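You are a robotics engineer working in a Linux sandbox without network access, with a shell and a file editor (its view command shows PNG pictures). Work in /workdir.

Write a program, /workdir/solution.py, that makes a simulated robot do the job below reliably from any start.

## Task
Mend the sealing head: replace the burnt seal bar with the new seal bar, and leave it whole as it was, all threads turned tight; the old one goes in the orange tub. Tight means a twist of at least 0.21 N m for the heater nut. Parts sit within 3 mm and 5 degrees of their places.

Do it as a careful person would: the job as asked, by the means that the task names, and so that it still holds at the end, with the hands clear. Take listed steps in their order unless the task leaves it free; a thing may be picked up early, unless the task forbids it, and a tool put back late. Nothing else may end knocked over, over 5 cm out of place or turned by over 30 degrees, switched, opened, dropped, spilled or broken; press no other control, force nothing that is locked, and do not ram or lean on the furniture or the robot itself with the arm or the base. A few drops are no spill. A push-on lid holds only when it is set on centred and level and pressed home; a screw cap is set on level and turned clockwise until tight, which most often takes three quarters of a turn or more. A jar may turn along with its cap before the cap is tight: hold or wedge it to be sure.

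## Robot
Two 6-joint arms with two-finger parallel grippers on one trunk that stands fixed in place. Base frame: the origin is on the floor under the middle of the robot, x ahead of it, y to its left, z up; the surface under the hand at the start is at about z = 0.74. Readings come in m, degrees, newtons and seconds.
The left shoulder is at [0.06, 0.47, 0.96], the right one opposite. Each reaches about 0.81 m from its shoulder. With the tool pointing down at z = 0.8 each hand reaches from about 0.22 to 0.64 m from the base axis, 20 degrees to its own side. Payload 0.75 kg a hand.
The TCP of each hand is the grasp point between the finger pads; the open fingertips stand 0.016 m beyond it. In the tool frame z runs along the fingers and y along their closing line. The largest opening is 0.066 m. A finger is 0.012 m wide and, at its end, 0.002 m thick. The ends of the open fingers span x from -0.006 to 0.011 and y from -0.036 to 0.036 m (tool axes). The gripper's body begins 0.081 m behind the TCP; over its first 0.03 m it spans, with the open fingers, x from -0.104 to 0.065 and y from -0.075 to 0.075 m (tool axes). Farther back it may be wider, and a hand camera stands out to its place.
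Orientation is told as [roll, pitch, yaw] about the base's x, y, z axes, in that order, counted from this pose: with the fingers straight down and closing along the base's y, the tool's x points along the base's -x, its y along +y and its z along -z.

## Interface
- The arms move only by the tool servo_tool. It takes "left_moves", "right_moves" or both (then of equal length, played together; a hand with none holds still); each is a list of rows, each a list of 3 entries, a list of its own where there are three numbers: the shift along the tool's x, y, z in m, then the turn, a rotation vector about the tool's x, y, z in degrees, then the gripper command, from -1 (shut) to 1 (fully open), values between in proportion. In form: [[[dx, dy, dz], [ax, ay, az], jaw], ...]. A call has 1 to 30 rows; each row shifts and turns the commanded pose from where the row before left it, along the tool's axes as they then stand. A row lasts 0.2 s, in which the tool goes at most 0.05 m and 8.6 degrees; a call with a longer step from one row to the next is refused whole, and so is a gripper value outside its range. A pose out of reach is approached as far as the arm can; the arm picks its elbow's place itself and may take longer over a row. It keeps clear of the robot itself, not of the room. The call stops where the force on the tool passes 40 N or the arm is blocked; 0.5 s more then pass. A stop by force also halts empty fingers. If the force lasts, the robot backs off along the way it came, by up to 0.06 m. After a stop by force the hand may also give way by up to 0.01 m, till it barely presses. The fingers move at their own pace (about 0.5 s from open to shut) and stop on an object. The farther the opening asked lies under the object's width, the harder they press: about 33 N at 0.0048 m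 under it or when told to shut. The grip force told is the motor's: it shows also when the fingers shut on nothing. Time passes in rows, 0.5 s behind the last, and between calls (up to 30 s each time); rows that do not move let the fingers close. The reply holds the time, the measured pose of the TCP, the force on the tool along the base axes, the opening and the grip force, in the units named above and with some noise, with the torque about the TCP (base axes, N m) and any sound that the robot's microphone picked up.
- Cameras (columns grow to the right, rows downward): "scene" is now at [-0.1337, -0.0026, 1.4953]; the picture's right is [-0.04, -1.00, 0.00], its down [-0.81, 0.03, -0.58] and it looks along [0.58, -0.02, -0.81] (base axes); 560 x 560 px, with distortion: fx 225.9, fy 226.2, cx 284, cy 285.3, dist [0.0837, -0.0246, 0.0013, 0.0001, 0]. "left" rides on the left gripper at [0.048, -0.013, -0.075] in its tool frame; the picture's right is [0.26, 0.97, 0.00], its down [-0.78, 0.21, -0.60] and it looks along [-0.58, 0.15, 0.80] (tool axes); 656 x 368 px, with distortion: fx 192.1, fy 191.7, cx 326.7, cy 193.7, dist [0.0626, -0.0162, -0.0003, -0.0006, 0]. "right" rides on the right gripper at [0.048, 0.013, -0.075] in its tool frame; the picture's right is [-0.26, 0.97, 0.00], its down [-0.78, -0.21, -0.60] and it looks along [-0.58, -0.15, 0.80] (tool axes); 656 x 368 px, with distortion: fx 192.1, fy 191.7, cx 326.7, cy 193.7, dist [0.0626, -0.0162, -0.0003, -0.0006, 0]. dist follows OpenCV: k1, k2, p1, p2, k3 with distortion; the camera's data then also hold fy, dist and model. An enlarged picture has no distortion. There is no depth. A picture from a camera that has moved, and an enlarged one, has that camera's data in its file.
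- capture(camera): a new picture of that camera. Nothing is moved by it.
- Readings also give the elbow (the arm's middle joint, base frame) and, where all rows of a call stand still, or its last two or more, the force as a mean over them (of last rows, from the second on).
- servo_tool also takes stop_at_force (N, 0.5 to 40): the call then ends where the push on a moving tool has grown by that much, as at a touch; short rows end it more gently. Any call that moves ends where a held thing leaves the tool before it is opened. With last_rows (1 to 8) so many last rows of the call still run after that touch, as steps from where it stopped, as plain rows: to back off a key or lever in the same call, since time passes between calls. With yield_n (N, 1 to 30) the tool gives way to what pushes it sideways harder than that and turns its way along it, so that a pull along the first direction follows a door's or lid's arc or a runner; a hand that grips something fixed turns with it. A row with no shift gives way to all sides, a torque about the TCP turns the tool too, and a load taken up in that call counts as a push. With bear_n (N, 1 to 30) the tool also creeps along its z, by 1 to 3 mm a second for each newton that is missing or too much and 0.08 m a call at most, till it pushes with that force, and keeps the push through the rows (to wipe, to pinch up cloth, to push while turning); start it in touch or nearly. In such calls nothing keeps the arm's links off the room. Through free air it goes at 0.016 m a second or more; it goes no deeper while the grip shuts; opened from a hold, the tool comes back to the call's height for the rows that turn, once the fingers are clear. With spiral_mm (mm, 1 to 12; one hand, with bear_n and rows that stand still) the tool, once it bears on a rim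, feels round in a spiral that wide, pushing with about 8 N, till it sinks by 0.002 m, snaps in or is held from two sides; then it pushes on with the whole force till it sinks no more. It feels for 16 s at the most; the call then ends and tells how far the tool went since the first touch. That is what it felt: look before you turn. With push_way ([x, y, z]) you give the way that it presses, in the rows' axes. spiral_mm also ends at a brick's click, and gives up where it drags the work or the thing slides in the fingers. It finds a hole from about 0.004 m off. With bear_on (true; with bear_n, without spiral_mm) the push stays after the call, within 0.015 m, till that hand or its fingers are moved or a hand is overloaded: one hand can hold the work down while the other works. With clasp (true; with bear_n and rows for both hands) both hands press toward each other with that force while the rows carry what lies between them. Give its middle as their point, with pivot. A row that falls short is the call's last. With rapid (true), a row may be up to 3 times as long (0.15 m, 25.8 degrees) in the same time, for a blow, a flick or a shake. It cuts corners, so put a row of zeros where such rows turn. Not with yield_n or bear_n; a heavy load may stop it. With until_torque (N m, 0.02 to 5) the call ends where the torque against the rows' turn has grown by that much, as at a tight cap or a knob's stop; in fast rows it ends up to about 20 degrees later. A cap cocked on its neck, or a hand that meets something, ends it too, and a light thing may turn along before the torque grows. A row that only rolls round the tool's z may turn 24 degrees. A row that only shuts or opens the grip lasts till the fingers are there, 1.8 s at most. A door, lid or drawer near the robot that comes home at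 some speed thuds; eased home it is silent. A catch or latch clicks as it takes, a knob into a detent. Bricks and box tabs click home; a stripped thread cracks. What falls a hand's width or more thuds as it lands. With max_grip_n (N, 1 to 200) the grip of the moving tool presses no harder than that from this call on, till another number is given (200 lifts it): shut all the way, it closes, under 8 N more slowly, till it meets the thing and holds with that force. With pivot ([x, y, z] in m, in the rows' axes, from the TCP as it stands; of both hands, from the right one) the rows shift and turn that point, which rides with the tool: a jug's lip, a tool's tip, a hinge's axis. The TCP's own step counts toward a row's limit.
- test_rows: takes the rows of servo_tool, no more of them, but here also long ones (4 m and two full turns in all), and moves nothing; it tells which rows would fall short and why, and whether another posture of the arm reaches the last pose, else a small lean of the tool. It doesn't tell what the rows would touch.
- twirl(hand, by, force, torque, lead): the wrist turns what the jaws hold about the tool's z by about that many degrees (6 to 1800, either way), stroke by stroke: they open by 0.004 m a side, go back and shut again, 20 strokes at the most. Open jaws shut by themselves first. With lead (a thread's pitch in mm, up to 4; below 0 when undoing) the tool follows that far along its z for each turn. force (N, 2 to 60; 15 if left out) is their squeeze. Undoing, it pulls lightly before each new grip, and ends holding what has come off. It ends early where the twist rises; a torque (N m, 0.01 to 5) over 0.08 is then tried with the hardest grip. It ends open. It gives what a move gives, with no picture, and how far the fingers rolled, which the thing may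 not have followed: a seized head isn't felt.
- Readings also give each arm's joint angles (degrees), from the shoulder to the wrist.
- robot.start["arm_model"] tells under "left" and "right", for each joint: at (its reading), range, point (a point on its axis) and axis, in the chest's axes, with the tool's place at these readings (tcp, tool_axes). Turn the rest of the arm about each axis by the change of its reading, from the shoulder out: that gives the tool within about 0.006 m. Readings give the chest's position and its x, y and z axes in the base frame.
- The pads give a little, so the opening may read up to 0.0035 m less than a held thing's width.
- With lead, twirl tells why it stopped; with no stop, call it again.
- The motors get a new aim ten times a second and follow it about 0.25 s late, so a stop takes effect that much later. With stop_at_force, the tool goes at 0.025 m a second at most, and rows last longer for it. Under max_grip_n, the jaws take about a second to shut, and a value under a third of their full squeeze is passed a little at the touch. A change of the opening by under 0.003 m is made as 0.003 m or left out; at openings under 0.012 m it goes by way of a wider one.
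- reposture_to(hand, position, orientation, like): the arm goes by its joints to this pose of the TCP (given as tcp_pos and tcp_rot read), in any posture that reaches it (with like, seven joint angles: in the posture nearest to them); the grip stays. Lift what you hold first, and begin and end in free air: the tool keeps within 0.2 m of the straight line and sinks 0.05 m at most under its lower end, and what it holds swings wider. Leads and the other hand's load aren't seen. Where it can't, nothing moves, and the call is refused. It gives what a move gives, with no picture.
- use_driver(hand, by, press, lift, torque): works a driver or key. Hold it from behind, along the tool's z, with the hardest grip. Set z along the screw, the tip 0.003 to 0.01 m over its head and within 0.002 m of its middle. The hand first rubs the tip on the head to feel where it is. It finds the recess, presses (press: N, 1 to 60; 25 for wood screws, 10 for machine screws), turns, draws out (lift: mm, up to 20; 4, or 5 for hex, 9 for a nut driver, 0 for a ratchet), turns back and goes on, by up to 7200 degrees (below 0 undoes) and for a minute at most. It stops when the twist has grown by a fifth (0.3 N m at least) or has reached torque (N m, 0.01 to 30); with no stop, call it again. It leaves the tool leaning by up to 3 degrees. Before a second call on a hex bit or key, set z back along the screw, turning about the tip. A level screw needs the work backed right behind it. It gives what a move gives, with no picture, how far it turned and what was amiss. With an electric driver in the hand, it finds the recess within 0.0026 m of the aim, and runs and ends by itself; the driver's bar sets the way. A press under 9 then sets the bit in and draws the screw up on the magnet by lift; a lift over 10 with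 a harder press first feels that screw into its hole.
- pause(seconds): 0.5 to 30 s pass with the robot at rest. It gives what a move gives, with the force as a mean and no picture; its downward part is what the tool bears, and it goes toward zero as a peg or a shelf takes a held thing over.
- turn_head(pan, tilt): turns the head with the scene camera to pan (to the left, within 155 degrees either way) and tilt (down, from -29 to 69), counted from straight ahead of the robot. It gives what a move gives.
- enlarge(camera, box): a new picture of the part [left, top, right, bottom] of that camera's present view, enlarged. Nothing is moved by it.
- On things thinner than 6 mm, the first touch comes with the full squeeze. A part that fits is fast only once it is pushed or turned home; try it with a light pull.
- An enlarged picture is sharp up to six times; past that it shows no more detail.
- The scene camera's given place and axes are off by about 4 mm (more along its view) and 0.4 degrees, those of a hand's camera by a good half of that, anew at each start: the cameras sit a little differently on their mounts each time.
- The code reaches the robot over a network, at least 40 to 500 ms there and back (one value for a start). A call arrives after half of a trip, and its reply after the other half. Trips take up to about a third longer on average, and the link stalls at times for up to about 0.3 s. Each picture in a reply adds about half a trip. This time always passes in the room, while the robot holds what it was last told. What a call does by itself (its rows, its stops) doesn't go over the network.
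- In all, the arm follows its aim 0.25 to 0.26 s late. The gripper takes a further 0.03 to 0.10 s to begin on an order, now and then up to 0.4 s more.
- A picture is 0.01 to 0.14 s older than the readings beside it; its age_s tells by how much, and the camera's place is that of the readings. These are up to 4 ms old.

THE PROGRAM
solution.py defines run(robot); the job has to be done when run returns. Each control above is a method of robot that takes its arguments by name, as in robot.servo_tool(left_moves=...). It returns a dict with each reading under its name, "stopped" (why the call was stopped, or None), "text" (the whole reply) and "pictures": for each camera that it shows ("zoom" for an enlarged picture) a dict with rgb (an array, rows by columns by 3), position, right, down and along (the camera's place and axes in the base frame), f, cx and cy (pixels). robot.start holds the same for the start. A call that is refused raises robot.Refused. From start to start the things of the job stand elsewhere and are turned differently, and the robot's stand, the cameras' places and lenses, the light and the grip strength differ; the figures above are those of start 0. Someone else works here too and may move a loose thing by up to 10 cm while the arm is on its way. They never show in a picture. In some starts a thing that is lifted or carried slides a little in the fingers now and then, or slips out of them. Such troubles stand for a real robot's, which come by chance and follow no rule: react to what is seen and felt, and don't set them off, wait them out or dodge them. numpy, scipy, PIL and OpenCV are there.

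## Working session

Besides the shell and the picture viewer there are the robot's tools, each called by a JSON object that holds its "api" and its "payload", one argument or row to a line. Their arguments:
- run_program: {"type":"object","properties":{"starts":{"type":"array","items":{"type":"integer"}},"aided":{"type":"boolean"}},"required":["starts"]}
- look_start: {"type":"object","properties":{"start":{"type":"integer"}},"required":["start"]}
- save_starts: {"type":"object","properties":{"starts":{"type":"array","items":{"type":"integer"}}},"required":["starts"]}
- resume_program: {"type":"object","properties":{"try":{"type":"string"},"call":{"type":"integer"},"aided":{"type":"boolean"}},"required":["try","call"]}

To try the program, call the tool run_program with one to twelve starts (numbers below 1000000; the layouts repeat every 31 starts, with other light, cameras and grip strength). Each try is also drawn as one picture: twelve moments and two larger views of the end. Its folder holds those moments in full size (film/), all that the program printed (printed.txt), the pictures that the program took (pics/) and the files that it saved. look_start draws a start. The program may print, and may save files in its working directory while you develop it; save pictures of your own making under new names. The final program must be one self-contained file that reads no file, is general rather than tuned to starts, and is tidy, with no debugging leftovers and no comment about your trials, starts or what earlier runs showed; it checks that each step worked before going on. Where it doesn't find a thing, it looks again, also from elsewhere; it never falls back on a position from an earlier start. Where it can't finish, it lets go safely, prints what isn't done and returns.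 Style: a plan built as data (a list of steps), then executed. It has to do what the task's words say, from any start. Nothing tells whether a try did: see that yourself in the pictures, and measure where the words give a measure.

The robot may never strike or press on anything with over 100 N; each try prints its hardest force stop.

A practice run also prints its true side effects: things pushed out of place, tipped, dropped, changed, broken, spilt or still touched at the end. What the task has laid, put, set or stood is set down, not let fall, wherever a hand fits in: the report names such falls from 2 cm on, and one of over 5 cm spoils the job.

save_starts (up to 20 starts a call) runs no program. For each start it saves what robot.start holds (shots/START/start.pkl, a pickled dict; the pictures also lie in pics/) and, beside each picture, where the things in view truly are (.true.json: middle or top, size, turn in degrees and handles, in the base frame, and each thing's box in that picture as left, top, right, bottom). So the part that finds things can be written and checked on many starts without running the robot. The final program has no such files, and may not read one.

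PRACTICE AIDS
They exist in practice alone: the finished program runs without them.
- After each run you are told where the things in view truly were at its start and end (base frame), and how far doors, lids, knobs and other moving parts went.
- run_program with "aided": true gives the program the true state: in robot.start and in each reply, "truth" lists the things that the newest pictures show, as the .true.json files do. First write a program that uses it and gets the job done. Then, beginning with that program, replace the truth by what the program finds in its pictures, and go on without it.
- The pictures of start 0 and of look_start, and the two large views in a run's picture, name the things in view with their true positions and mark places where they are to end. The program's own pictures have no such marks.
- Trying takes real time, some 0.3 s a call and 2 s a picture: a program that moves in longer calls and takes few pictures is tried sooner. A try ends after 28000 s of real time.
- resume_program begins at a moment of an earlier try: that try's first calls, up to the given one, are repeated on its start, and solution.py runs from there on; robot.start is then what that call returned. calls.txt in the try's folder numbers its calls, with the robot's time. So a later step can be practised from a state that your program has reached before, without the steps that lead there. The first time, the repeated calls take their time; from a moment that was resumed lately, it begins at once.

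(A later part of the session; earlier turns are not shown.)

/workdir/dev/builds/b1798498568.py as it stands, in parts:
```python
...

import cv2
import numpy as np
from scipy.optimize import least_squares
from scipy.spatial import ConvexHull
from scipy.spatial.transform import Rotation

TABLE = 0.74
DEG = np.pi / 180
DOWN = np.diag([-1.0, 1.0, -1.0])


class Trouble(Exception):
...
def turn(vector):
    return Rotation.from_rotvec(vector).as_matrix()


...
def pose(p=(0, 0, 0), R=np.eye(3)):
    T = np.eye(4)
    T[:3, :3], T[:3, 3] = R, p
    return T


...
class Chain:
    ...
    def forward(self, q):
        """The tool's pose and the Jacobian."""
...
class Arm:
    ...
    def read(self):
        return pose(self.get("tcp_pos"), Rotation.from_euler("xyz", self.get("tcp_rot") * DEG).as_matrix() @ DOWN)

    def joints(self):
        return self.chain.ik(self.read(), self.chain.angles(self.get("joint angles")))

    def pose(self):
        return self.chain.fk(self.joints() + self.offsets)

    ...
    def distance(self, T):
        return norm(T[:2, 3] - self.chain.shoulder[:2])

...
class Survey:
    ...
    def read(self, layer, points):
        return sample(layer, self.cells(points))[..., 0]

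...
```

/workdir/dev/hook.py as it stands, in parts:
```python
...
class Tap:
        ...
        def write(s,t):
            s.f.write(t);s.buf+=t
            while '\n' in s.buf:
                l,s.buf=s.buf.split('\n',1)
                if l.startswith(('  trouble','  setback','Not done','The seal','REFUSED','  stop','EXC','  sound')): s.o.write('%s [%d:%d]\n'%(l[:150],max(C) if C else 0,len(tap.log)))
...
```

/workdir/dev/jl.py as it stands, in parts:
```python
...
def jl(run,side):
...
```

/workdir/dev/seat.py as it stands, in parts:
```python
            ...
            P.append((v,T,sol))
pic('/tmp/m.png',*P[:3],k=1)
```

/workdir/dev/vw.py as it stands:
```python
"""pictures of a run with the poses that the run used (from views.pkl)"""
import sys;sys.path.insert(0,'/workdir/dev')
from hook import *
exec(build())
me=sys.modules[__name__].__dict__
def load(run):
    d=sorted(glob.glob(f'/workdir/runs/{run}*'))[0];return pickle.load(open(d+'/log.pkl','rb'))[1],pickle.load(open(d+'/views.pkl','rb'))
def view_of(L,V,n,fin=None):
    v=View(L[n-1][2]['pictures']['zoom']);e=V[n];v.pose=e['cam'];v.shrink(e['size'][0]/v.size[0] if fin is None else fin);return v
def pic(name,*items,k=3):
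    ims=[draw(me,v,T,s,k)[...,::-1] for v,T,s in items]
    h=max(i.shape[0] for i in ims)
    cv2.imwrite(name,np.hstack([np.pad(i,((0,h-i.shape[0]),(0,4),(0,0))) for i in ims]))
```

```bash
cd /workdir; cat > dev/jr.py <<'E'
"""readings call by call: jr.py RUN side a b"""
import sys,glob,pickle,numpy as np
np.set_printoptions(precision=1,suppress=True,linewidth=200)
d=sorted(glob.glob(f'/workdir/runs/{sys.argv[1]}*'))[0];h=sys.argv[2];a,b=map(int,sys.argv[3:5])
S,L=pickle.load(open(d+'/log.pkl','rb'))
for i in range(a-1,b):
    n,kw,r=L[i]
    if isinstance(r,str): print(i+1,n,r);continue
    t=[([round(1000*c) for c in x['centre']],x['tilt']) for x in r.get('truth',[]) if 'centre' in x and any(k in x['name'] for k in sys.argv[5:])]
    if h+'_tcp_pos' in r: print(i+1,n[:5],len(kw.get(h+'_moves',[])),r['time_s'],np.array(r[h+'_tcp_pos'])*1000,np.array(r[h+'_joint angles'])[[0,1,3,4,5,6]],'F',np.array(r[h+'_contact_force']).round(),r[h+'_grip_width'],t)
    else: print(i+1,n[:5],t)
E
grep -n -B14 "^X (14, 9) (1.8, 0)" runs/036_start10/trace.txt | cut -c1-140
```

```text
333-      held [-1.4 -0.4 20.7] tilt 1.0
334-  401 see head 0.72 [ 0.1  0.  -0.1] [-0.1 -0.1 -0.1]
335-X (5, 12) (1.8, 0) [ 1.5 -0.  12.1] [2.  1.1 3.8] wig [-0.   0.3  0.3] seen [-0.2  0.4  0.8 -0.4  0.5  0.1] [ 0.  0. -0.] 0 [0.343, -0.0
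336-  402 l mv [351.   5. 796.] e [-0.4  0.4 -0.8  0.2  0.1  0.1] F [ 0. -1. -7.] w 0.0235
337-  403 l mv [352.   5. 799.] e [ 0.9 -0.3  1.1  0.2  0.   0.2] F [  6. -12.  -6.] w 0.0235
338-  404 load 0.73 [ 0.  -0.   0.1] [ 0.  -0.1 -0. ]
339-      held [-1.4 -0.4 20.8] tilt 1.1
340-  405 see head 0.71 [ 0.  -0.   0.1] [0.1 0.1 0.1]
341-  411 l st [350.   3. 794.] e [-0.3  0.1 -0.5  0.4  0.6 -0.1] F [-4.  8. -1.] w 0.0235
342-  412 l mv! [351.   3. 785.] e [ 0.2  0.1  1.8  0.3  0.1 -0.1] F [ 3. -5. 12.] w 0.0235
343-  413 wiggle [351.9   3.5 784.1] F [ 0. -1. 22.]
344-  415 load 0.74 [ 0.1  0.5 -1.2] [-0.  -3.2  0. ]
345-      held [-2.5  0.1 19.6] tilt 4.3
346-  416 see head 0.66 [-0.   0.  -0.5] [-0.3 -0.2 -0.2]
347:X (14, 9) (1.8, 0) [ 1.6 -0.5 11.5] [1.6 0.2 1.8] wig [0.9 1.1 1.2] seen [ 3.4  1.6  6.8  0.1 -2.5  0.3] [3.  1.1 6. ] 3 [0.343, -0.001]
```

```bash
cd /workdir; python3 dev/jr.py 036_start10 left 396 418 "new seal"; python3 - <<'E'
import pickle,numpy as np
np.set_printoptions(precision=2,suppress=True)
for s in(2,10,3,28):
    C=pickle.load(open(f'/workdir/runs/036_start{s}/ck.pkl','rb'))
    for k in(3,9,10,15,20):
        if k in C: print(s,k,*[np.degrees(C[k][1]['arms'][a][0]['lags']).ravel() for a in('left','right')])
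E
```

```text
396 servo 1 564.6 [344.2   1.2 795.4] [ 58.3  51.4  59.1   1.3  70.7 -33.2] F [ 0. -2. -6.] 0.0235 [([343, -3, 784], 0)]
397 servo 6 566.5 [345.4   0.8 787.2] [ 58.2  52.3  59.2   1.6  69.6 -33.5] F [-2.  1.  6.] 0.0235 [([344, -3, 775], 0)]
398 servo 17 570.6 [344.7   2.6 783.7] [ 58.1  52.7  59.1   1.4  70.  -33.4] F [-7. 11.  5.] 0.0235 [([343, -1, 772], 0)]
399 servo 1 571.5 [344.6   2.8 783.7] [ 58.2  52.7  59.    1.4  70.1 -33.4] F [-4.  6. -3.] 0.0235 [([343, -1, 772], 0)]
400 enlar [([343, -1, 772], 0)]
401 enlar [([343, -1, 772], 0)]
402 servo 5 574.2 [344.1   3.2 795.9] [ 58.2  51.6  58.8   1.4  71.7 -33.4] F [ 0. -1. -7.] 0.0235 [([343, 0, 784], 0)]
403 servo 1 575.1 [345.    2.5 798.9] [ 58.2  51.   59.4   1.3  71.  -33.4] F [  6. -12.  -6.] 0.0235 [([344, -1, 787], 0)]
404 enlar [([344, -1, 787], 0)]
405 enlar [([344, -1, 787], 0)]
406 servo 1 577.0 [342.8  -0.1 793.9] [ 58.6  51.3  59.6   1.1  69.9 -33. ] F [-3.  6. -0.] 0.0235 [([341, -4, 782], 1)]
407 servo 1 577.8 [344.   -0.9 793.8] [ 58.5  51.7  59.    1.1  70.2 -33. ] F [-6. 10. -2.] 0.0235 [([343, -5, 782], 1)]
408 servo 1 578.7 [344.8   0.9 794.9] [ 58.3  52.   58.2   1.2  71.4 -33.3] F [-6. 10. -0.] 0.0235 [([343, -3, 783], 0)]
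409 servo 1 579.6 [344.9   1.  794.8] [ 58.3  52.   58.2   1.2  71.5 -33.3] F [-0.  1. -0.] 0.0235 [([344, -3, 783], 0)]
410 servo 1 580.6 [344.8   1.1 794.6] [ 58.3  52.   58.2   1.2  71.5 -33.3] F [ 0. -1. -0.] 0.0235 [([343, -3, 783], 0)]
411 servo 1 581.5 [343.6   0.9 794.6] [ 58.3  52.   58.2   1.5  71.7 -33.5] F [-4.  8. -1.] 0.0235 [([342, -3, 783], 0)]
412 servo 4 583.0 [344.2   1.  784.9] [ 58.4  52.7  58.9   1.1  69.9 -33.2] F [ 3. -5. 12.] 0.0235 [([343, -3, 773], 3)]
413 servo 17 587.1 [345.1   1.6 784.3] [ 58.3  52.9  58.6   1.   70.3 -33.2] F [ 0. -1. 22.] 0.0235 [([343, -2, 773], 3)]
414 servo 1 588.0 [345.2   0.3 788.1] [ 58.4  52.9  57.8   1.   71.2 -33. ] F [-7.  9. -1.] 0.0235 [([344, -4, 777], 3)]
415 enlar [([344, -4, 778], 3)]
416 enlar [([344, -4, 778], 3)]
417 servo 5 590.7 [347.5  -2.3 801. ] [ 58.4  52.   56.8   0.8  72.4 -33. ] F [  7. -11.  -6.] 0.0235 [([346, -6, 790], 3)]
418 servo 2 591.9 [343.2   4.8 793.6] [ 58.8  53.4  55.7  -0.5  75.3 -32.7] F [-6. 12. -1.] 0.0235 [([342, 2, 783], 0)]
2 3 [ 0.14 -0.24 -0.05  0.11  0.11  0.23 -0.25 -2.98 -0.78 -0.23 -0.23 -0.32] [ 0.28 -0.15  0.26  0.2   0.18  0.12 -0.08 -2.72 -0.76 -0.2  -0.46 -0.29]
2 9 [ 0.02 -0.65  0.06  0.22  0.87  0.18 -0.45 -3.36 -0.84 -0.02  0.24 -0.39] [ 0.2  -0.67  0.1   0.16  0.65  0.15 -0.13 -3.38 -0.9   0.03  0.12 -0.38]
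2 10 [-0.06 -0.64  0.32  0.18  0.22 -0.27 -0.39 -3.41 -0.59 -0.06 -0.08 -0.44] [ 0.34 -0.59 -0.01  0.14  0.84  0.17 -0.06 -3.24 -0.95 -0.01  0.23 -0.34]
10 3 [ 0.16 -0.13  0.13  0.41  0.15  0.02 -0.3  -2.83 -0.81  0.12 -0.24 -0.27] [ 0.52 -0.19  0.01  0.2   0.31  0.5   0.06 -2.78 -0.9  -0.2  -0.23 -0.08]
10 9 [-0.03 -0.57 -0.29  0.2   1.01 -0.04 -0.52 -3.1  -1.25 -0.03  0.35 -0.44] [ 0.19 -0.9   0.42  0.06  0.81  0.11 -0.26 -3.65 -1.19 -0.15 -0.02 -0.06]
10 10 [ 0.1  -1.22  0.    0.32  0.84 -0.34 -0.33 -3.73 -0.75  0.14  0.1  -0.59] [ 0.23 -0.81  0.08  0.04  1.19  0.1  -0.24 -3.49 -1.46 -0.16  0.19 -0.06]
10 15 [-0.14 -1.14 -0.16  0.21  0.97 -0.14 -0.67 -3.54 -0.75  0.15  0.54 -0.69] [ 0.03 -0.77 -0.03  0.22  0.79 -0.   -0.33 -3.35 -0.91  0.05  0.43 -0.45]
10 20 [-0.33 -0.96 -0.44  0.11  0.94 -0.98 -1.19 -3.11 -1.09 -0.06  0.47 -1.71] [-0.15 -0.67  0.22  0.13  0.79  0.07 -0.27 -3.39 -1.04 -0.02  0.16 -0.45]
3 3 [ 0.07 -0.31  0.08  0.13  0.08  0.18 -0.35 -2.89 -0.73 -0.18 -0.39 -0.38] [ 0.54 -0.29 -0.02  0.2   0.46  0.5   0.07 -2.97 -0.91 -0.2   0.03 -0.08]
3 9 [-0.2  -0.95  0.07  0.13  0.88 -0.03 -0.88 -3.41 -0.95  0.1   0.17 -0.42] [ 0.11 -0.55 -0.41  0.09  1.04  0.39 -0.24 -3.12 -1.58 -0.23  0.49 -0.12]
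3 10 [ 0.04 -0.91  0.29  0.36  0.69 -0.09 -0.45 -3.45 -0.76  0.26 -0.08 -0.32] [ 0.16 -0.51 -0.6   0.09  1.31  0.38 -0.22 -3.04 -1.77 -0.23  0.64 -0.14]
3 15 [-0.02 -0.84  0.15  0.41  0.6  -0.06 -0.48 -3.12 -0.99  0.34  0.07 -0.33] [ 0.14 -0.61  0.11  0.13  0.6   0.25 -0.25 -3.09 -0.97 -0.02  0.13 -0.19]
3 20 [-0.13 -0.66  0.38  0.36  0.31 -0.09 -0.64 -2.88 -0.54  0.29 -0.06 -0.54] [-0.03 -0.24  0.06  0.12  0.47  0.17 -0.39 -2.8  -1.22 -0.   -0.13 -0.22]
28 3 [-0.04 -0.22  0.32  0.2   0.19  0.03 -0.5  -2.83 -0.72 -0.2  -0.45 -0.56] [ 0.13 -0.39  0.17  0.16  0.23  0.2  -0.19 -2.97 -0.59 -0.15 -0.37 -0.18]
28 9 [-0.02 -0.82 -0.23  0.23  1.15  0.03 -0.64 -3.48 -1.11 -0.01  0.5  -0.46] [ 0.31 -1.04  0.21 -0.19  0.56  0.47 -0.14 -3.61 -0.66 -0.23  0.1   0.12]
28 10 [ 0.1  -0.71 -0.25  0.2   0.76 -0.13 -0.38 -3.41 -0.9  -0.05  0.35 -0.43] [ 0.38 -0.95 -0.05 -0.15  0.96  0.41 -0.1  -3.45 -0.97 -0.14  0.32  0.  ]
28 15 [ 0.1  -0.69  0.01  0.35  0.71 -0.09 -0.41 -3.22 -0.91  0.09  0.25 -0.53] [ 0.4  -0.75 -0.19  0.1   0.74  0.59 -0.04 -3.01 -1.03 -0.06  0.25  0.02]
28 20 [ 0.1  -0.41  0.1   0.26  0.38 -0.01 -0.25 -3.   -0.78  0.1  -0.24 -0.41] [ 0.27 -0.53 -0.21  0.    0.6   0.38 -0.18 -2.78 -1.12 -0.21  0.12 -0.25]
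```

```bash
cd /workdir; cat dev/jl.py
```

```text
"""joint-level log: commanded and actual joint changes per call"""
from vw import *
def jl(run,side):
    d=sorted(glob.glob(f'/workdir/runs/{run}*'))[0];S,L=pickle.load(open(d+'/log.pkl','rb'))
    class J: reading=S
    j=J();j.reading=S;a=Arm(j,side);C=a.command;out=[]
    for i,(nm,kw,r) in enumerate(L):
        if isinstance(r,str) or 'left_tcp_pos' not in r: continue
        j.reading=r
        rows=kw.get(side+'_moves')
        if rows:
            for s,b,jaw in rows: C=C@pose(s,turn(np.array(b)*DEG))
            if r['stopped'] or 'bear_n' in kw: C=a.read()
        q=a.joints();out.append((i+1,bool(rows) and len(rows),q,a.chain.ik(C,q),a.read(),a.get('contact_force'),r['time_s']))
    return out,a
if __name__=='__main__':
    o,a=jl(sys.argv[1],sys.argv[2]);np.set_printoptions(formatter={'float':lambda x:'%5.2f'%x})
    for p,c in zip(o,o[1:]):
        if int(sys.argv[3])<=c[0]<=int(sys.argv[4]): print(c[0],int(c[1]),'dcmd',(c[3]-p[3])[:5]/DEG,'dq',(c[2]-p[2])[:5]/DEG,'lag',(c[3]-c[2])[:5]/DEG,'z %.1f'%(c[4][2,3]*1000))
    print(np.degrees(c[2]) ,'\n',a.chain.forward(c[2])[1][:3]*DEG*1000)
```

```bash
cd /workdir; python3 - <<'E'
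s=open('dev/jl.py').read()
s=s.replace("        q=a.joints();out","        if nm=='reposture_to' and kw['hand']==side: C=pose(kw['position'],Rotation.from_euler('xyz',np.array(kw['orientation'])*DEG).as_matrix()@DOWN);rows=[0]*99\n        q=a.joints();out")
open('dev/jl.py','w').write(s)
E
cat > dev/drift.py <<'E'
from jl import *
o,a=jl(sys.argv[1],sys.argv[2]);np.set_printoptions(formatter={'float':lambda x:'%5.2f'%x})
for p,c in zip(o,o[1:]):
    if c[1]==99: print(c[0],'anchor dq',(c[2]-p[2])/DEG)
    elif c[1] and abs(abs(c[4][1,3])-.44)<.03 and c[4][2,3]>.92: print(c[0],c[1],'way',np.sign(c[2]-p[2]).astype(int),'lag',(c[3]-c[2])/DEG,'cart',gap(a.chain.fk(c[3]),c[4])*np.r_[[1000]*3,[57.3]*3])
E
cd dev; python3 drift.py 036_start3 left; python3 drift.py 036_start10 left;  python3 drift.py 036_start10 right
```

```text
2 6 way [-1 -1  1  1 -1 -1] lag [-0.80 -1.07  0.08  0.03 -0.26 -0.64] cart [ 1.02  2.90  3.76 -0.19 -1.24  0.17]
101 14 way [-1 -1  1 -1  1 -1] lag [-0.86 -1.78 -0.29  0.20  0.95 -0.94] cart [-1.12  2.85  8.34 -0.33 -1.10 -0.01]
126 7 way [-1 -1  1  1  1  1] lag [-1.48 -1.88 -0.30  0.22  1.21 -1.24] cart [-1.55  5.31  8.73 -0.32 -0.96  0.28]
490 9 way [-1 -1  1  1  1  1] lag [-0.85 -1.06 -0.44  0.25  0.76 -0.53] cart [ 0.17  2.45  6.28 -0.33 -0.72  0.39]
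530 11 way [-1 -1  1 -1 -1 -1] lag [-0.84 -1.00 -0.39  0.21  0.90 -0.67] cart [-0.55  2.62  5.74 -0.25 -0.48  0.21]
573 1 way [-1  1 -1  1 -1 -1] lag [-0.20 -0.53 -0.64  0.28  0.46 -0.18] cart [ 1.85 -0.38  5.24 -0.35 -0.68  0.11]
578 18 way [-1 -1  1 -1 -1  1] lag [-1.02 -0.90 -0.57  0.37  0.90 -0.38] cart [ 0.44  2.69  6.32 -0.42 -0.54  0.74]
836 10 way [-1 -1  1  1  1 -1] lag [-0.52 -1.35  0.81  0.22 -0.44 -0.27] cart [-2.44  1.72  1.33 -0.32 -0.95  0.34]
910 10 way [-1 -1  1 -1  1 -1] lag [-0.96 -1.08  0.06  0.35  0.57 -0.62] cart [-1.72  2.85  3.85 -0.38 -0.41  0.45]
935 1 way [ 1 -1 -1 -1  1  1] lag [-0.39 -0.61 -0.34  0.30  0.21 -0.44] cart [ 1.28  0.35  4.05 -0.37 -0.71  0.05]
943 18 way [-1 -1  1  1 -1  1] lag [-1.26 -1.38  0.17  0.37  0.70 -0.60] cart [-2.39  4.15  4.63 -0.40 -0.49  0.76]
966 10 way [-1 -1  1 -1 -1 -1] lag [-1.07 -1.52 -0.03  0.22  1.05 -0.93] cart [-2.67  3.82  6.09 -0.26 -0.50  0.19]
2 7 way [-1 -1  1  1 -1 -1] lag [-0.64 -1.40  0.49 -0.09 -0.43 -0.33] cart [-0.58  2.90  3.06 -0.10 -1.34  0.28]
109 15 way [-1 -1  1 -1 -1 -1] lag [-0.32 -1.17 -0.55 -0.20  0.82 -0.77] cart [ 0.51  1.76  7.12  0.05 -0.94 -0.54]
134 7 way [-1 -1  1 -1  1  1] lag [-0.83 -1.43 -0.61 -0.00  1.13 -0.69] cart [ 0.13  3.09  8.37 -0.15 -0.93  0.11]
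473 6 way [-1 -1  1 -1 -1 -1] lag [-0.64 -1.35 -0.45  0.08  0.96 -0.90] cart [-0.47  2.23  7.40 -0.19 -0.86 -0.26]
519 13 way [-1 -1  1  1 -1  1] lag [-0.56 -1.20 -0.99  0.22  1.47 -0.52] cart [ 0.60  1.29  9.42 -0.32 -0.71  0.07]
558 1 way [-1 -1  1  1  1 -1] lag [-0.02 -0.45 -1.36  0.11  1.10 -0.35] cart [ 3.40 -0.81  8.42 -0.21 -0.71 -0.33]
562 11 way [-1 -1  1 -1 -1 -1] lag [-1.01 -1.11 -1.62 -0.09  2.04 -0.98] cart [ 2.39  3.77 12.13 -0.03 -0.72 -0.07]
911 10 way [-1 -1  1  1 -1 -1] lag [-1.58 -1.13 -0.95  0.09  1.18 -2.13] cart [ 2.07  5.33  8.89 -0.22 -0.94 -0.55]
982 10 way [-1 -1  1 -1 -1 -1] lag [-1.87 -1.31 -1.15 -0.15  1.59 -2.61] cart [ 1.99  7.25 10.50  0.00 -0.93 -0.83]
1008 1 way [-1 -1  1  1  1 -1] lag [-1.42 -0.74 -1.42  0.06  1.15 -1.95] cart [ 4.49  4.55  9.70 -0.20 -1.03 -0.53]
1014 11 way [-1 -1  1 -1 -1 -1] lag [-1.40 -1.04 -0.74 -0.14  0.92 -1.66] cart [ 1.63  5.63  7.58  0.03 -0.89 -0.33]
1046 13 way [-1 -1  1 -1 -1  1] lag [-1.34 -1.10 -0.92 -0.03  1.29 -0.95] cart [ 1.44  4.96  8.63 -0.09 -0.75  0.33]
4 anchor dq [ 0.00  0.00  0.00  0.00  0.00  0.00]
5 9 way [ 1 -1  1  1 -1  1] lag [ 0.97 -1.29  0.01  0.08 -0.21  0.87] cart [ 1.39 -3.88  4.96  0.12 -1.48 -0.08]
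213 28 way [ 1 -1  1 -1  1 -1] lag [ 0.43 -1.73 -0.62 -0.07  1.45 -0.13] cart [-1.30 -1.71  9.67  0.17 -0.89 -0.62]
239 8 way [ 1 -1  1 -1  1 -1] lag [ 0.73 -1.83 -0.09  0.03  0.82  0.58] cart [-1.78 -3.28  7.51  0.11 -1.08 -0.17]
265 13 way [ 1 -1  1  1  1 -1] lag [ 1.13 -1.80 -0.52  0.07  1.35  0.79] cart [-1.08 -4.94  9.49  0.03 -0.95 -0.38]
295 11 way [ 1 -1  1  1  1 -1] lag [ 0.39 -2.08 -0.24  0.01  1.44 -0.07] cart [-3.14 -2.04  9.13  0.11 -0.88 -0.49]
557 12 way [ 1 -1  1  1 -1 -1] lag [ 0.45 -2.15 -0.68  0.04  2.18  0.18] cart [-3.28 -2.47 11.52  0.03 -0.65 -0.31]
663 6 way [ 1 -1  1 -1  1 -1] lag [ 0.54 -2.28 -1.43 -0.11  1.77  0.33] cart [ 1.74 -1.59 15.95  0.36 -1.90 -0.30]
762 15 way [ 1 -1  1  1  1  1] lag [ 0.10 -1.87 -0.10  0.22  0.91  0.16] cart [-2.28 -1.46  7.83 -0.07 -1.08  0.11]
951 10 way [ 1 -1  1  1 -1  1] lag [-0.62 -2.03 -0.10  0.27  1.31 -0.48] cart [-3.81  1.00  8.42 -0.15 -0.87  0.19]
1007 26 way [ 1 -1  1 -1 -1 -1] lag [ 0.23 -2.16  0.03  0.09  1.12 -0.44] cart [-3.55 -1.75  8.19  0.06 -1.02 -0.66]
1018 1 way [ 1 -1  1 -1  1 -1] lag [-0.02 -1.78 -0.32  0.02  0.87 -0.16] cart [-1.05 -0.15  8.39  0.16 -1.22 -0.16]
1026 11 way [ 1 -1  1  1 -1  1] lag [ 0.26 -2.35  0.01  0.24  1.23 -0.02] cart [-3.77 -2.44  9.14 -0.08 -1.14 -0.24]
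```

```bash
cd /workdir/dev; cat > drift2.py <<'E'
from jl import *
o,a=jl(sys.argv[1],sys.argv[2]);np.set_printoptions(formatter={'float':lambda x:'%5.2f'%x})
for p,c in zip(o,o[1:]):
    if c[1] and int(sys.argv[3])<=c[0]<=int(sys.argv[4]): print(c[0],'%2d'%c[1],'dq',((c[2]-p[2])/DEG).round(1)[[0,1,2,4]],'lag',(c[3]-c[2])/DEG,'F',c[5].round().astype(int),'z %.0f'%(c[4][2,3]*1000),'t',c[6])
E
python3 drift2.py 036_start10 right 5 215
```

```text
5  9 dq [44.70 -45.50 59.40 -14.70] lag [ 0.97 -1.29  0.01  0.08 -0.21  0.87] F [7 1 2] z 950 t 6.7
135 15 dq [-46.90 57.00 -62.50  6.50] lag [-0.10  0.47 -1.99 -0.17  0.68  0.58] F [-6 -9 -1] z 894 t 206.6
137  3 dq [-1.30  2.30  4.10 -7.30] lag [-0.24 -0.12  0.06  0.16 -0.31 -0.51] F [2 2 3] z 853 t 208.8
139  1 dq [-0.20  0.40  0.90 -1.70] lag [-0.31 -0.11  0.19  0.28 -0.33 -0.33] F [2 3 4] z 845 t 210.3
140  3 dq [-0.10  1.70  1.20 -2.90] lag [-0.18 -0.05  0.18  0.25 -0.36 -0.19] F [2 2 2] z 824 t 211.7
141  1 dq [ 0.10 -0.00  0.00  0.10] lag [ 0.03 -1.29 -0.58  0.03 -0.08 -0.09] F [ 0  0 -2] z 824 t 212.6
142  8 dq [ 0.00 -0.10  0.10 -0.30] lag [-0.00 -1.27 -0.60  0.03  0.09 -0.57] F [ 2  1 -1] z 824 t 214.9
145  1 dq [-0.10  0.00  1.30 -0.90] lag [-0.15 -2.65 -0.08  0.22 -0.02 -0.12] F [ 6 10 -2] z 818 t 216.7
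146  1 dq [-0.10 -0.50  0.00 -0.00] lag [-0.07 -2.67 -1.16 -0.12  0.55  0.15] F [ 0  0 -4] z 823 t 217.6
147  1 dq [ 0.00 -0.10  0.00 -0.10] lag [-0.08 -2.59 -1.41  0.23  0.88 -0.23] F [-1 -1 -5] z 824 t 218.5
148  1 dq [ 0.00 -0.00 -0.20 -0.00] lag [ 0.14 -1.32 -0.43 -0.02  0.16  0.04] F [ 3  5 -1] z 825 t 219.4
149 15 dq [ 0.10 -0.00 -0.10  0.10] lag [ 0.08 -1.22 -0.31  0.19 -0.05  0.95] F [2 3 2] z 825 t 223.4
150  1 dq [ 0.00 -0.00  0.00 -0.00] lag [ 0.15 -1.33 -0.62  0.01  0.15 -0.27] F [2 3 2] z 825 t 224.3
151 15 dq [ 0.10 -0.00 -0.00  0.00] lag [ 0.04 -1.29 -0.57 -0.05  0.12 -0.40] F [ 1  2 -1] z 826 t 228.2
154  1 dq [-0.20  0.00  0.40 -0.00] lag [-0.16 -1.30 -0.23  0.12  0.14  0.06] F [4 6 1] z 824 t 230.0
155  1 dq [-0.00  0.00 -0.30  0.30] lag [-0.11 -1.33 -0.98  0.11  0.16 -0.17] F [-3 -5 -2] z 825 t 231.1
156  1 dq [-0.00 -0.10 -0.00 -0.30] lag [-0.07 -1.27 -0.96  0.05  0.01 -0.40] F [-3 -3 -1] z 825 t 232.0
157  1 dq [-0.00  0.00 -0.10 -0.30] lag [ 0.16 -1.38 -0.49 -0.08  0.43 -0.03] F [ 1  4 -1] z 826 t 233.0
158 15 dq [ 0.10 -0.00 -0.10  0.40] lag [ 0.02 -1.26 -0.38  0.30 -0.05  0.86] F [1 2 0] z 826 t 236.9
159  1 dq [ 0.00 -0.00  0.10 -0.10] lag [ 0.09 -1.30 -0.66  0.14  0.21 -0.50] F [0 2 0] z 826 t 237.8
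160 15 dq [ 0.00  0.00 -0.10 -0.10] lag [ 0.09 -1.31 -0.55 -0.13  0.25 -0.38] F [ 1  2 -1] z 826 t 241.7
163  1 dq [-0.10 -0.00  0.40  0.20] lag [-0.14 -1.28 -0.23  0.08  0.47  0.00] F [1 1 0] z 825 t 243.8
164  1 dq [ 0.10  0.00 -0.10  0.20] lag [ 0.08 -1.35 -0.60  0.09 -0.01 -0.19] F [-3 -5  0] z 825 t 244.7
165 15 dq [-0.10  0.00 -0.10  0.00] lag [ 0.21 -1.28 -0.44  0.16 -0.18  0.99] F [-4 -4  4] z 825 t 248.6
166  1 dq [ 0.00 -0.00  0.00 -0.00] lag [ 0.13 -1.31 -0.69  0.02  0.18 -0.20] F [0 0 5] z 825 t 249.5
167 15 dq [ 0.10 -0.00 -0.00 -0.20] lag [ 0.00 -1.28 -0.66  0.13  0.42 -0.67] F [2 3 1] z 826 t 253.4
170  1 dq [-0.00 -0.00  0.00 -0.30] lag [ 0.16 -1.30 -0.67 -0.08  0.47  0.29] F [3 4 0] z 826 t 255.1
171 15 dq [ 0.10 -0.00 -0.10  0.20] lag [ 0.03 -1.19 -0.58  0.29  0.15  0.66] F [-3 -1  0] z 827 t 259.0
172  1 dq [ 0.00  0.00 -0.00 -0.00] lag [ 0.13 -1.35 -0.65  0.03  0.15 -0.20] F [1 3 2] z 827 t 259.9
173 15 dq [ 0.10 -0.10  0.00 -0.20] lag [ 0.07 -1.28 -0.68  0.06  0.32 -0.79] F [1 0 0] z 827 t 263.8
176  1 dq [-0.10  0.00 -0.10  0.40] lag [-0.25 -1.32 -0.60  0.37  0.58 -0.56] F [ 0  0 -1] z 827 t 265.7
177  1 dq [-0.20  0.00 -0.00  0.50] lag [-0.18 -1.34 -0.60  0.27  0.42 -0.03] F [-3 -6 -1] z 827 t 266.7
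178  1 dq [-0.10 -0.00 -0.10 -0.30] lag [-0.08 -1.33 -0.51  0.28  0.01 -0.43] F [ 0 -2  1] z 827 t 267.6
179  1 dq [-0.00  0.00 -0.10  0.00] lag [ 0.14 -1.36 -0.60  0.10  0.18 -0.16] F [-2 -2  0] z 828 t 268.5
180 15 dq [ 0.10 -0.10  0.10 -0.10] lag [ 0.04 -1.20 -0.64  0.14  0.17  0.72] F [-2 -2  2] z 828 t 272.5
181  1 dq [-0.00  0.00 -0.00  0.00] lag [ 0.13 -1.35 -0.63  0.10  0.21 -0.26] F [-3 -2  4] z 828 t 273.5
182 15 dq [ 0.20  0.00 -0.10 -0.10] lag [-0.04 -1.37 -0.53 -0.05  0.29 -0.75] F [-2 -3  0] z 828 t 277.4
185  1 dq [ 0.00 -0.00 -0.10  0.20] lag [-0.08 -1.37 -0.46 -0.27  0.77  0.39] F [ 1  1 -1] z 828 t 279.3
186  1 dq [-0.20  0.00  0.00  0.50] lag [-0.07 -1.40  0.07  0.03  0.44  0.28] F [1 2 0] z 828 t 280.2
187  1 dq [ 0.10  0.00 -0.00  0.20] lag [ 0.02 -1.35 -0.62  0.13  0.07 -0.10] F [-2 -3  0] z 828 t 281.1
188 15 dq [-0.20 -0.10 -0.00  0.00] lag [ 0.19 -1.21 -0.55  0.07 -0.05  1.18] F [-4 -6  5] z 829 t 285.0
189  1 dq [ 0.00  0.00 -0.10  0.10] lag [ 0.13 -1.36 -0.58  0.01  0.12 -0.33] F [-2 -2  4] z 829 t 286.0
190 15 dq [ 0.20 -0.00 -0.00 -0.40] lag [-0.01 -1.34 -0.57 -0.13  0.56 -0.53] F [ 0 -1  1] z 829 t 289.9
193  1 dq [-0.00  0.00  0.10 -0.00] lag [ 0.00 -1.37  0.06  0.07  0.56  0.03] F [1 3 0] z 829 t 291.9
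194  1 dq [ 0.00 -0.00  0.20  0.40] lag [-0.01 -1.35 -0.18  0.15  0.38  0.09] F [-2 -3  0] z 828 t 292.8
195  1 dq [-0.00  0.00 -0.00 -0.80] lag [ 0.03 -1.36 -0.15  0.01  0.18  0.40] F [0 2 1] z 828 t 293.7
196  1 dq [ 0.00  0.00 -0.20  0.10] lag [ 0.13 -1.34 -0.41  0.09  0.14 -0.03] F [-6 -8  0] z 829 t 294.6
197 15 dq [ 0.10 -0.10  0.00 -0.10] lag [ 0.04 -1.18 -0.40  0.33  0.09  0.78] F [-1  2  6] z 829 t 298.5
198  1 dq [ 0.00 -0.00  0.00 -0.00] lag [ 0.15 -1.33 -0.67  0.06  0.31 -0.38] F [-2 -2 -1] z 829 t 299.6
199 15 dq [ 0.10  0.00 -0.00 -0.20] lag [ 0.09 -1.33 -0.63 -0.03  0.50 -0.61] F [0 0 0] z 830 t 303.5
202  1 dq [-0.10 -0.00  0.30  0.10] lag [-0.17 -1.32 -0.09  0.20  0.64 -0.22] F [3 4 0] z 828 t 305.3
203  1 dq [-0.20  0.10  0.10  0.10] lag [-0.01 -1.39 -0.21 -0.34  0.73  0.73] F [3 4 0] z 827 t 306.2
204  1 dq [ 0.00 -0.10 -0.10  0.20] lag [-0.01 -1.31 -1.10  0.08  0.74  0.34] F [-4 -6 -2] z 828 t 307.1
205  1 dq [ 0.10 -0.00 -0.00 -0.00] lag [ 0.08 -1.32 -0.62  0.16  0.31 -0.08] F [-1 -1  0] z 828 t 308.0
206 15 dq [-0.10  0.00  0.00 -0.20] lag [ 0.19 -1.27 -0.60  0.15  0.35  0.47] F [-3 -3  5] z 828 t 312.2
207  1 dq [ 0.10  0.00 -0.10  0.10] lag [ 0.10 -1.37 -0.58  0.16  0.20 -0.17] F [-3 -5  4] z 828 t 313.1
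208  1 dq [ 0.00 -0.10  0.20 -0.50] lag [ 0.08 -1.27 -0.75  0.09  0.67  0.35] F [1 1 1] z 828 t 314.2
211  5 dq [ 0.00 -2.00 -0.70  2.50] lag [ 0.03 -2.83 -1.73 -0.05  1.45  0.39] F [-1 -1 -5] z 848 t 316.9
212  3 dq [ 0.00 -1.40 -1.30  2.70] lag [-0.01 -3.03 -1.42 -0.01  1.25  0.36] F [ 0  0 -5] z 867 t 318.2
213 28 dq [48.40 -55.90 57.00  0.30] lag [ 0.43 -1.73 -0.62 -0.07  1.45 -0.13] F [7 1 0] z 947 t 324.5
```

```bash
cd /workdir/dev; cat > lagreg.py <<'E'
from vw import *
def data(run,side):
    d=sorted(glob.glob(f'/workdir/runs/{run}*'))[0];S,L=pickle.load(open(d+'/log.pkl','rb'))
    class J: reading=S
    j=J();a=Arm(j,side);C=a.command;ok=False;out=[];q0=a.joints()
    for i,(nm,kw,r) in enumerate(L):
        if isinstance(r,str) or 'left_tcp_pos' not in r: continue
        j.reading=r;rows=kw.get(side+'_moves')
        if nm=='reposture_to' and kw['hand']==side: C=pose(kw['position'],Rotation.from_euler('xyz',np.array(kw['orientation'])*DEG).as_matrix()@DOWN);ok=True;q0=a.joints()
        if not rows: continue
        Cs=[C]
        for s,b,jaw in rows: C=C@pose(s,turn(np.array(b)*DEG));Cs.append(C)
        if r['stopped']: ok=False;C=a.read()
        q=a.joints();qc=a.chain.ik(C,q)
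        free=r[side+'_grasp_force']<1 or a.read()[2,3]>.85
        if ok and free and (len(rows)<15 or rows[-1][1][2]<15) and abs(rows[-1][1][2])<9:
            last=qc-a.chain.ik(Cs[max(0,len(Cs)-3)],qc)
            out.append(dict(run=run,side=side,n=i+1,rows=len(rows),q=q,dq=q-q0,last=last,lag=qc-q,reach=a.distance(a.read()),J=a.chain.forward(q)[1],F=a.get('contact_force'),load=r[side+'_grasp_force']>1))
        q0=q
    return out
if __name__=='__main__':
    D=[x for r in sys.argv[1:] for s in('left','right') for x in data(r,s)];pickle.dump(D,open('/tmp/lag.pkl','wb'));print(len(D))
E
python3 lagreg.py 036_start2 036_start10 036_start3 036_start28; cat > lr2.py <<'E'
import pickle,numpy as np
np.set_printoptions(precision=2,suppress=True,linewidth=200)
D=pickle.load(open('/tmp/lag.pkl','rb'));DEG=np.pi/180
A=lambda k:np.array([d[k] for d in D])
dq,last,lag,reach,rows=A('dq')/DEG,A('last')/DEG,A('lag')/DEG,A('reach'),A('rows')
sg=np.where((abs(dq)>.35)&(np.sign(dq)==np.sign(last))&(abs(last)>.15),np.sign(dq),0)
for lo,hi in((.15,.3),(.4,.5),(.5,.6)):
  print('reach',lo,hi)
  for s2 in(1,-1):
    for s4 in(1,-1):
      for s5 in(1,-1):
        m=(sg[:,1]==s2)&(sg[:,2]==s4)&(sg[:,4]==s5)&(reach>lo)&(reach<hi)
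        if m.sum()>2: print(s2,s4,s5,'n %3d'%m.sum(),'r %.2f'%reach[m].mean(),'lag',lag[m][:,[1,2,4]].mean(0),'sd',lag[m][:,[1,2,4]].std(0),'last',abs(last[m][:,[1,2,4]]).mean(0))
E
python3 lr2.py
```

```text
1519
reach 0.15 0.3
-1 1 1 n  30 r 0.22 lag [-1.7  -0.33  1.13] sd [0.29 0.4  0.41] last [9.83 4.51 5.64]
-1 1 -1 n   8 r 0.22 lag [-1.36  0.33 -0.33] sd [0.18 0.29 0.34] last [ 6.87 11.45  4.58]
reach 0.4 0.5
1 1 -1 n  73 r 0.47 lag [-0.59 -0.06  0.18] sd [0.26 0.38 0.44] last [2.46 1.57 4.06]
1 -1 1 n  23 r 0.49 lag [-0.43 -1.36  0.87] sd [0.29 0.41 0.36] last [ 7.26 11.23  3.95]
-1 1 -1 n  15 r 0.45 lag [-2.99 -0.06  0.32] sd [0.25 0.44 0.31] last [2.19 3.11 1.34]
-1 -1 1 n  84 r 0.46 lag [-2.86 -1.08  0.89] sd [0.25 0.42 0.43] last [1.58 0.9  2.44]
reach 0.5 0.6
1 1 -1 n 123 r 0.53 lag [-0.57  0.07 -0.05] sd [0.27 0.39 0.41] last [1.58 2.07 3.7 ]
1 -1 1 n  63 r 0.53 lag [-0.31 -1.45  0.8 ] sd [0.32 0.57 0.44] last [ 8.82 14.45  5.7 ]
1 -1 -1 n   4 r 0.56 lag [-0.34 -0.89  0.08] sd [0.04 0.25 0.5 ] last [3.34 0.81 2.92]
-1 1 -1 n   4 r 0.52 lag [-3.09 -0.24  0.31] sd [0.3  0.64 0.57] last [4.58 7.23 2.64]
-1 -1 1 n 105 r 0.53 lag [-3.13 -1.04  0.73] sd [0.28 0.55 0.49] last [1.09 1.13 2.3 ]
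```

```bash
cd /workdir/dev; cat >> lr2.py <<'E'
J=A('J');m=(sg[:,[1,2,4]]!=0).all(1)
X=lambda j:np.c_[sg[:,j]>0,sg[:,j]<0,(sg[:,j]>0)*(reach-.55),(sg[:,j]<0)*(reach-.55)]
res=np.zeros_like(lag)
for j in range(6):
    k=sg[:,j]!=0;b=np.linalg.lstsq(X(j)[k],lag[k,j],rcond=None)[0];res[:,j]=np.where(k,lag[:,j]-X(j)@b,0);print(j,b,res[k,j].std())
print(np.corrcoef(res[m][:,[1,2,4]].T));print('svd',np.linalg.svd(res[m][:,[1,2,4]],full_matrices=False)[1:],m.sum())
import matplotlib;matplotlib.use('Agg');import matplotlib.pyplot as plt
f,ax=plt.subplots(4,2,figsize=(16,10));run,side,n=A('run'),A('side'),A('n')
for i,r in enumerate(sorted(set(run))):
    for k,s in enumerate(('left','right')):
        w=m&(run==r)&(side==s);c=np.einsum('nij,nj->ni',J[w],res[w]*[0,1,1,0,1,0])*DEG
        ax[i,k].plot(n[w],c[:,2]*1000,'b.',n[w],np.einsum('ni,ni->n',c[:,:2],np.cross(J[w][:,3:,1],[0,0,1])[:,:2])*1000,'r.',n[w],res[w][:,[1,2,4]].sum(1)*10,'g.');ax[i,k].set_title(r+s);ax[i,k].grid()
plt.tight_layout();plt.savefig('/tmp/m.png',dpi=80)
E
python3 lr2.py | tail -14
```

```text
-1 1 -1 n   4 r 0.52 lag [-3.09 -0.24  0.31] sd [0.3  0.64 0.57] last [4.58 7.23 2.64]
-1 -1 1 n 105 r 0.53 lag [-3.13 -1.04  0.73] sd [0.28 0.55 0.49] last [1.09 1.13 2.3 ]
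0 [ 0.06 -0.1  -1.05  2.14] 0.24527608297412543
1 [-0.51 -3.28  0.28 -5.06] 0.32047578756117984
2 [ 0.08 -1.09  1.21 -0.15] 0.4732946862118543
3 [ 0.17 -0.04  0.03 -0.3 ] 0.17839771100469898
4 [ 0.63  0.02 -1.71 -1.08] 0.4264744669818333
5 [ 0.19 -0.32  0.06  0.53] 0.3648063043746636
[[ 1.   -0.42  0.01]
 [-0.42  1.   -0.8 ]
 [ 0.01 -0.8   1.  ]]
svd (array([14.98,  7.85,  3.3 ]), array([[-0.15,  0.75, -0.65],
       [-0.84,  0.24,  0.48],
       [ 0.51,  0.62,  0.59]])) 594Traceback (most recent call last):
  File "/workdir/dev/lr2.py", line 20, in <module>
    import matplotlib;matplotlib.use('Agg');import matplotlib.pyplot as plt
    ^^^^^^^^^^^^^^^^^
ModuleNotFoundError: No module named 'matplotlib'
```

```bash
cd /workdir/dev; python3 - <<'E'
s=open('lr2.py').read();s=s[:s.index('import matplotlib')]
s+='''import cv2
im=np.full((1000,1600,3),255,np.uint8);run,side,n=A('run'),A('side'),A('n')
for i,r in enumerate(sorted(set(run))):
    for k,s in enumerate(('left','right')):
        w=m&(run==r)&(side==s);c=np.einsum('nij,nj->ni',J[w],res[w]*[0,1,1,0,1,0])*DEG;x0,y0=k*800,i*250+125
        for v in(-10,-5,0,5,10): cv2.line(im,(x0,y0-v*10),(x0+790,y0-v*10),(200,200,200) if v else (0,0,0))
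        cv2.putText(im,r+s,(x0+5,y0-105),0,.5,(0,0,0))
        for col,y in(((255,0,0),c[:,2]*1000),((0,0,255),np.einsum('ni,ni->n',c[:,:2],np.cross(J[w][:,3:,1],[0,0,1])[:,:2])*1000),((0,160,0),res[w][:,[1,2,4]].sum(1)*10)):
            for a,b in zip(n[w],y): cv2.circle(im,(int(x0+a*.5),int(y0-b*10)),2,col,-1)
cv2.imwrite('/tmp/m.png',im)
'''
open('lr2.py','w').write(s)
E
python3 lr2.py >/dev/null
```

```text
(no output)
```

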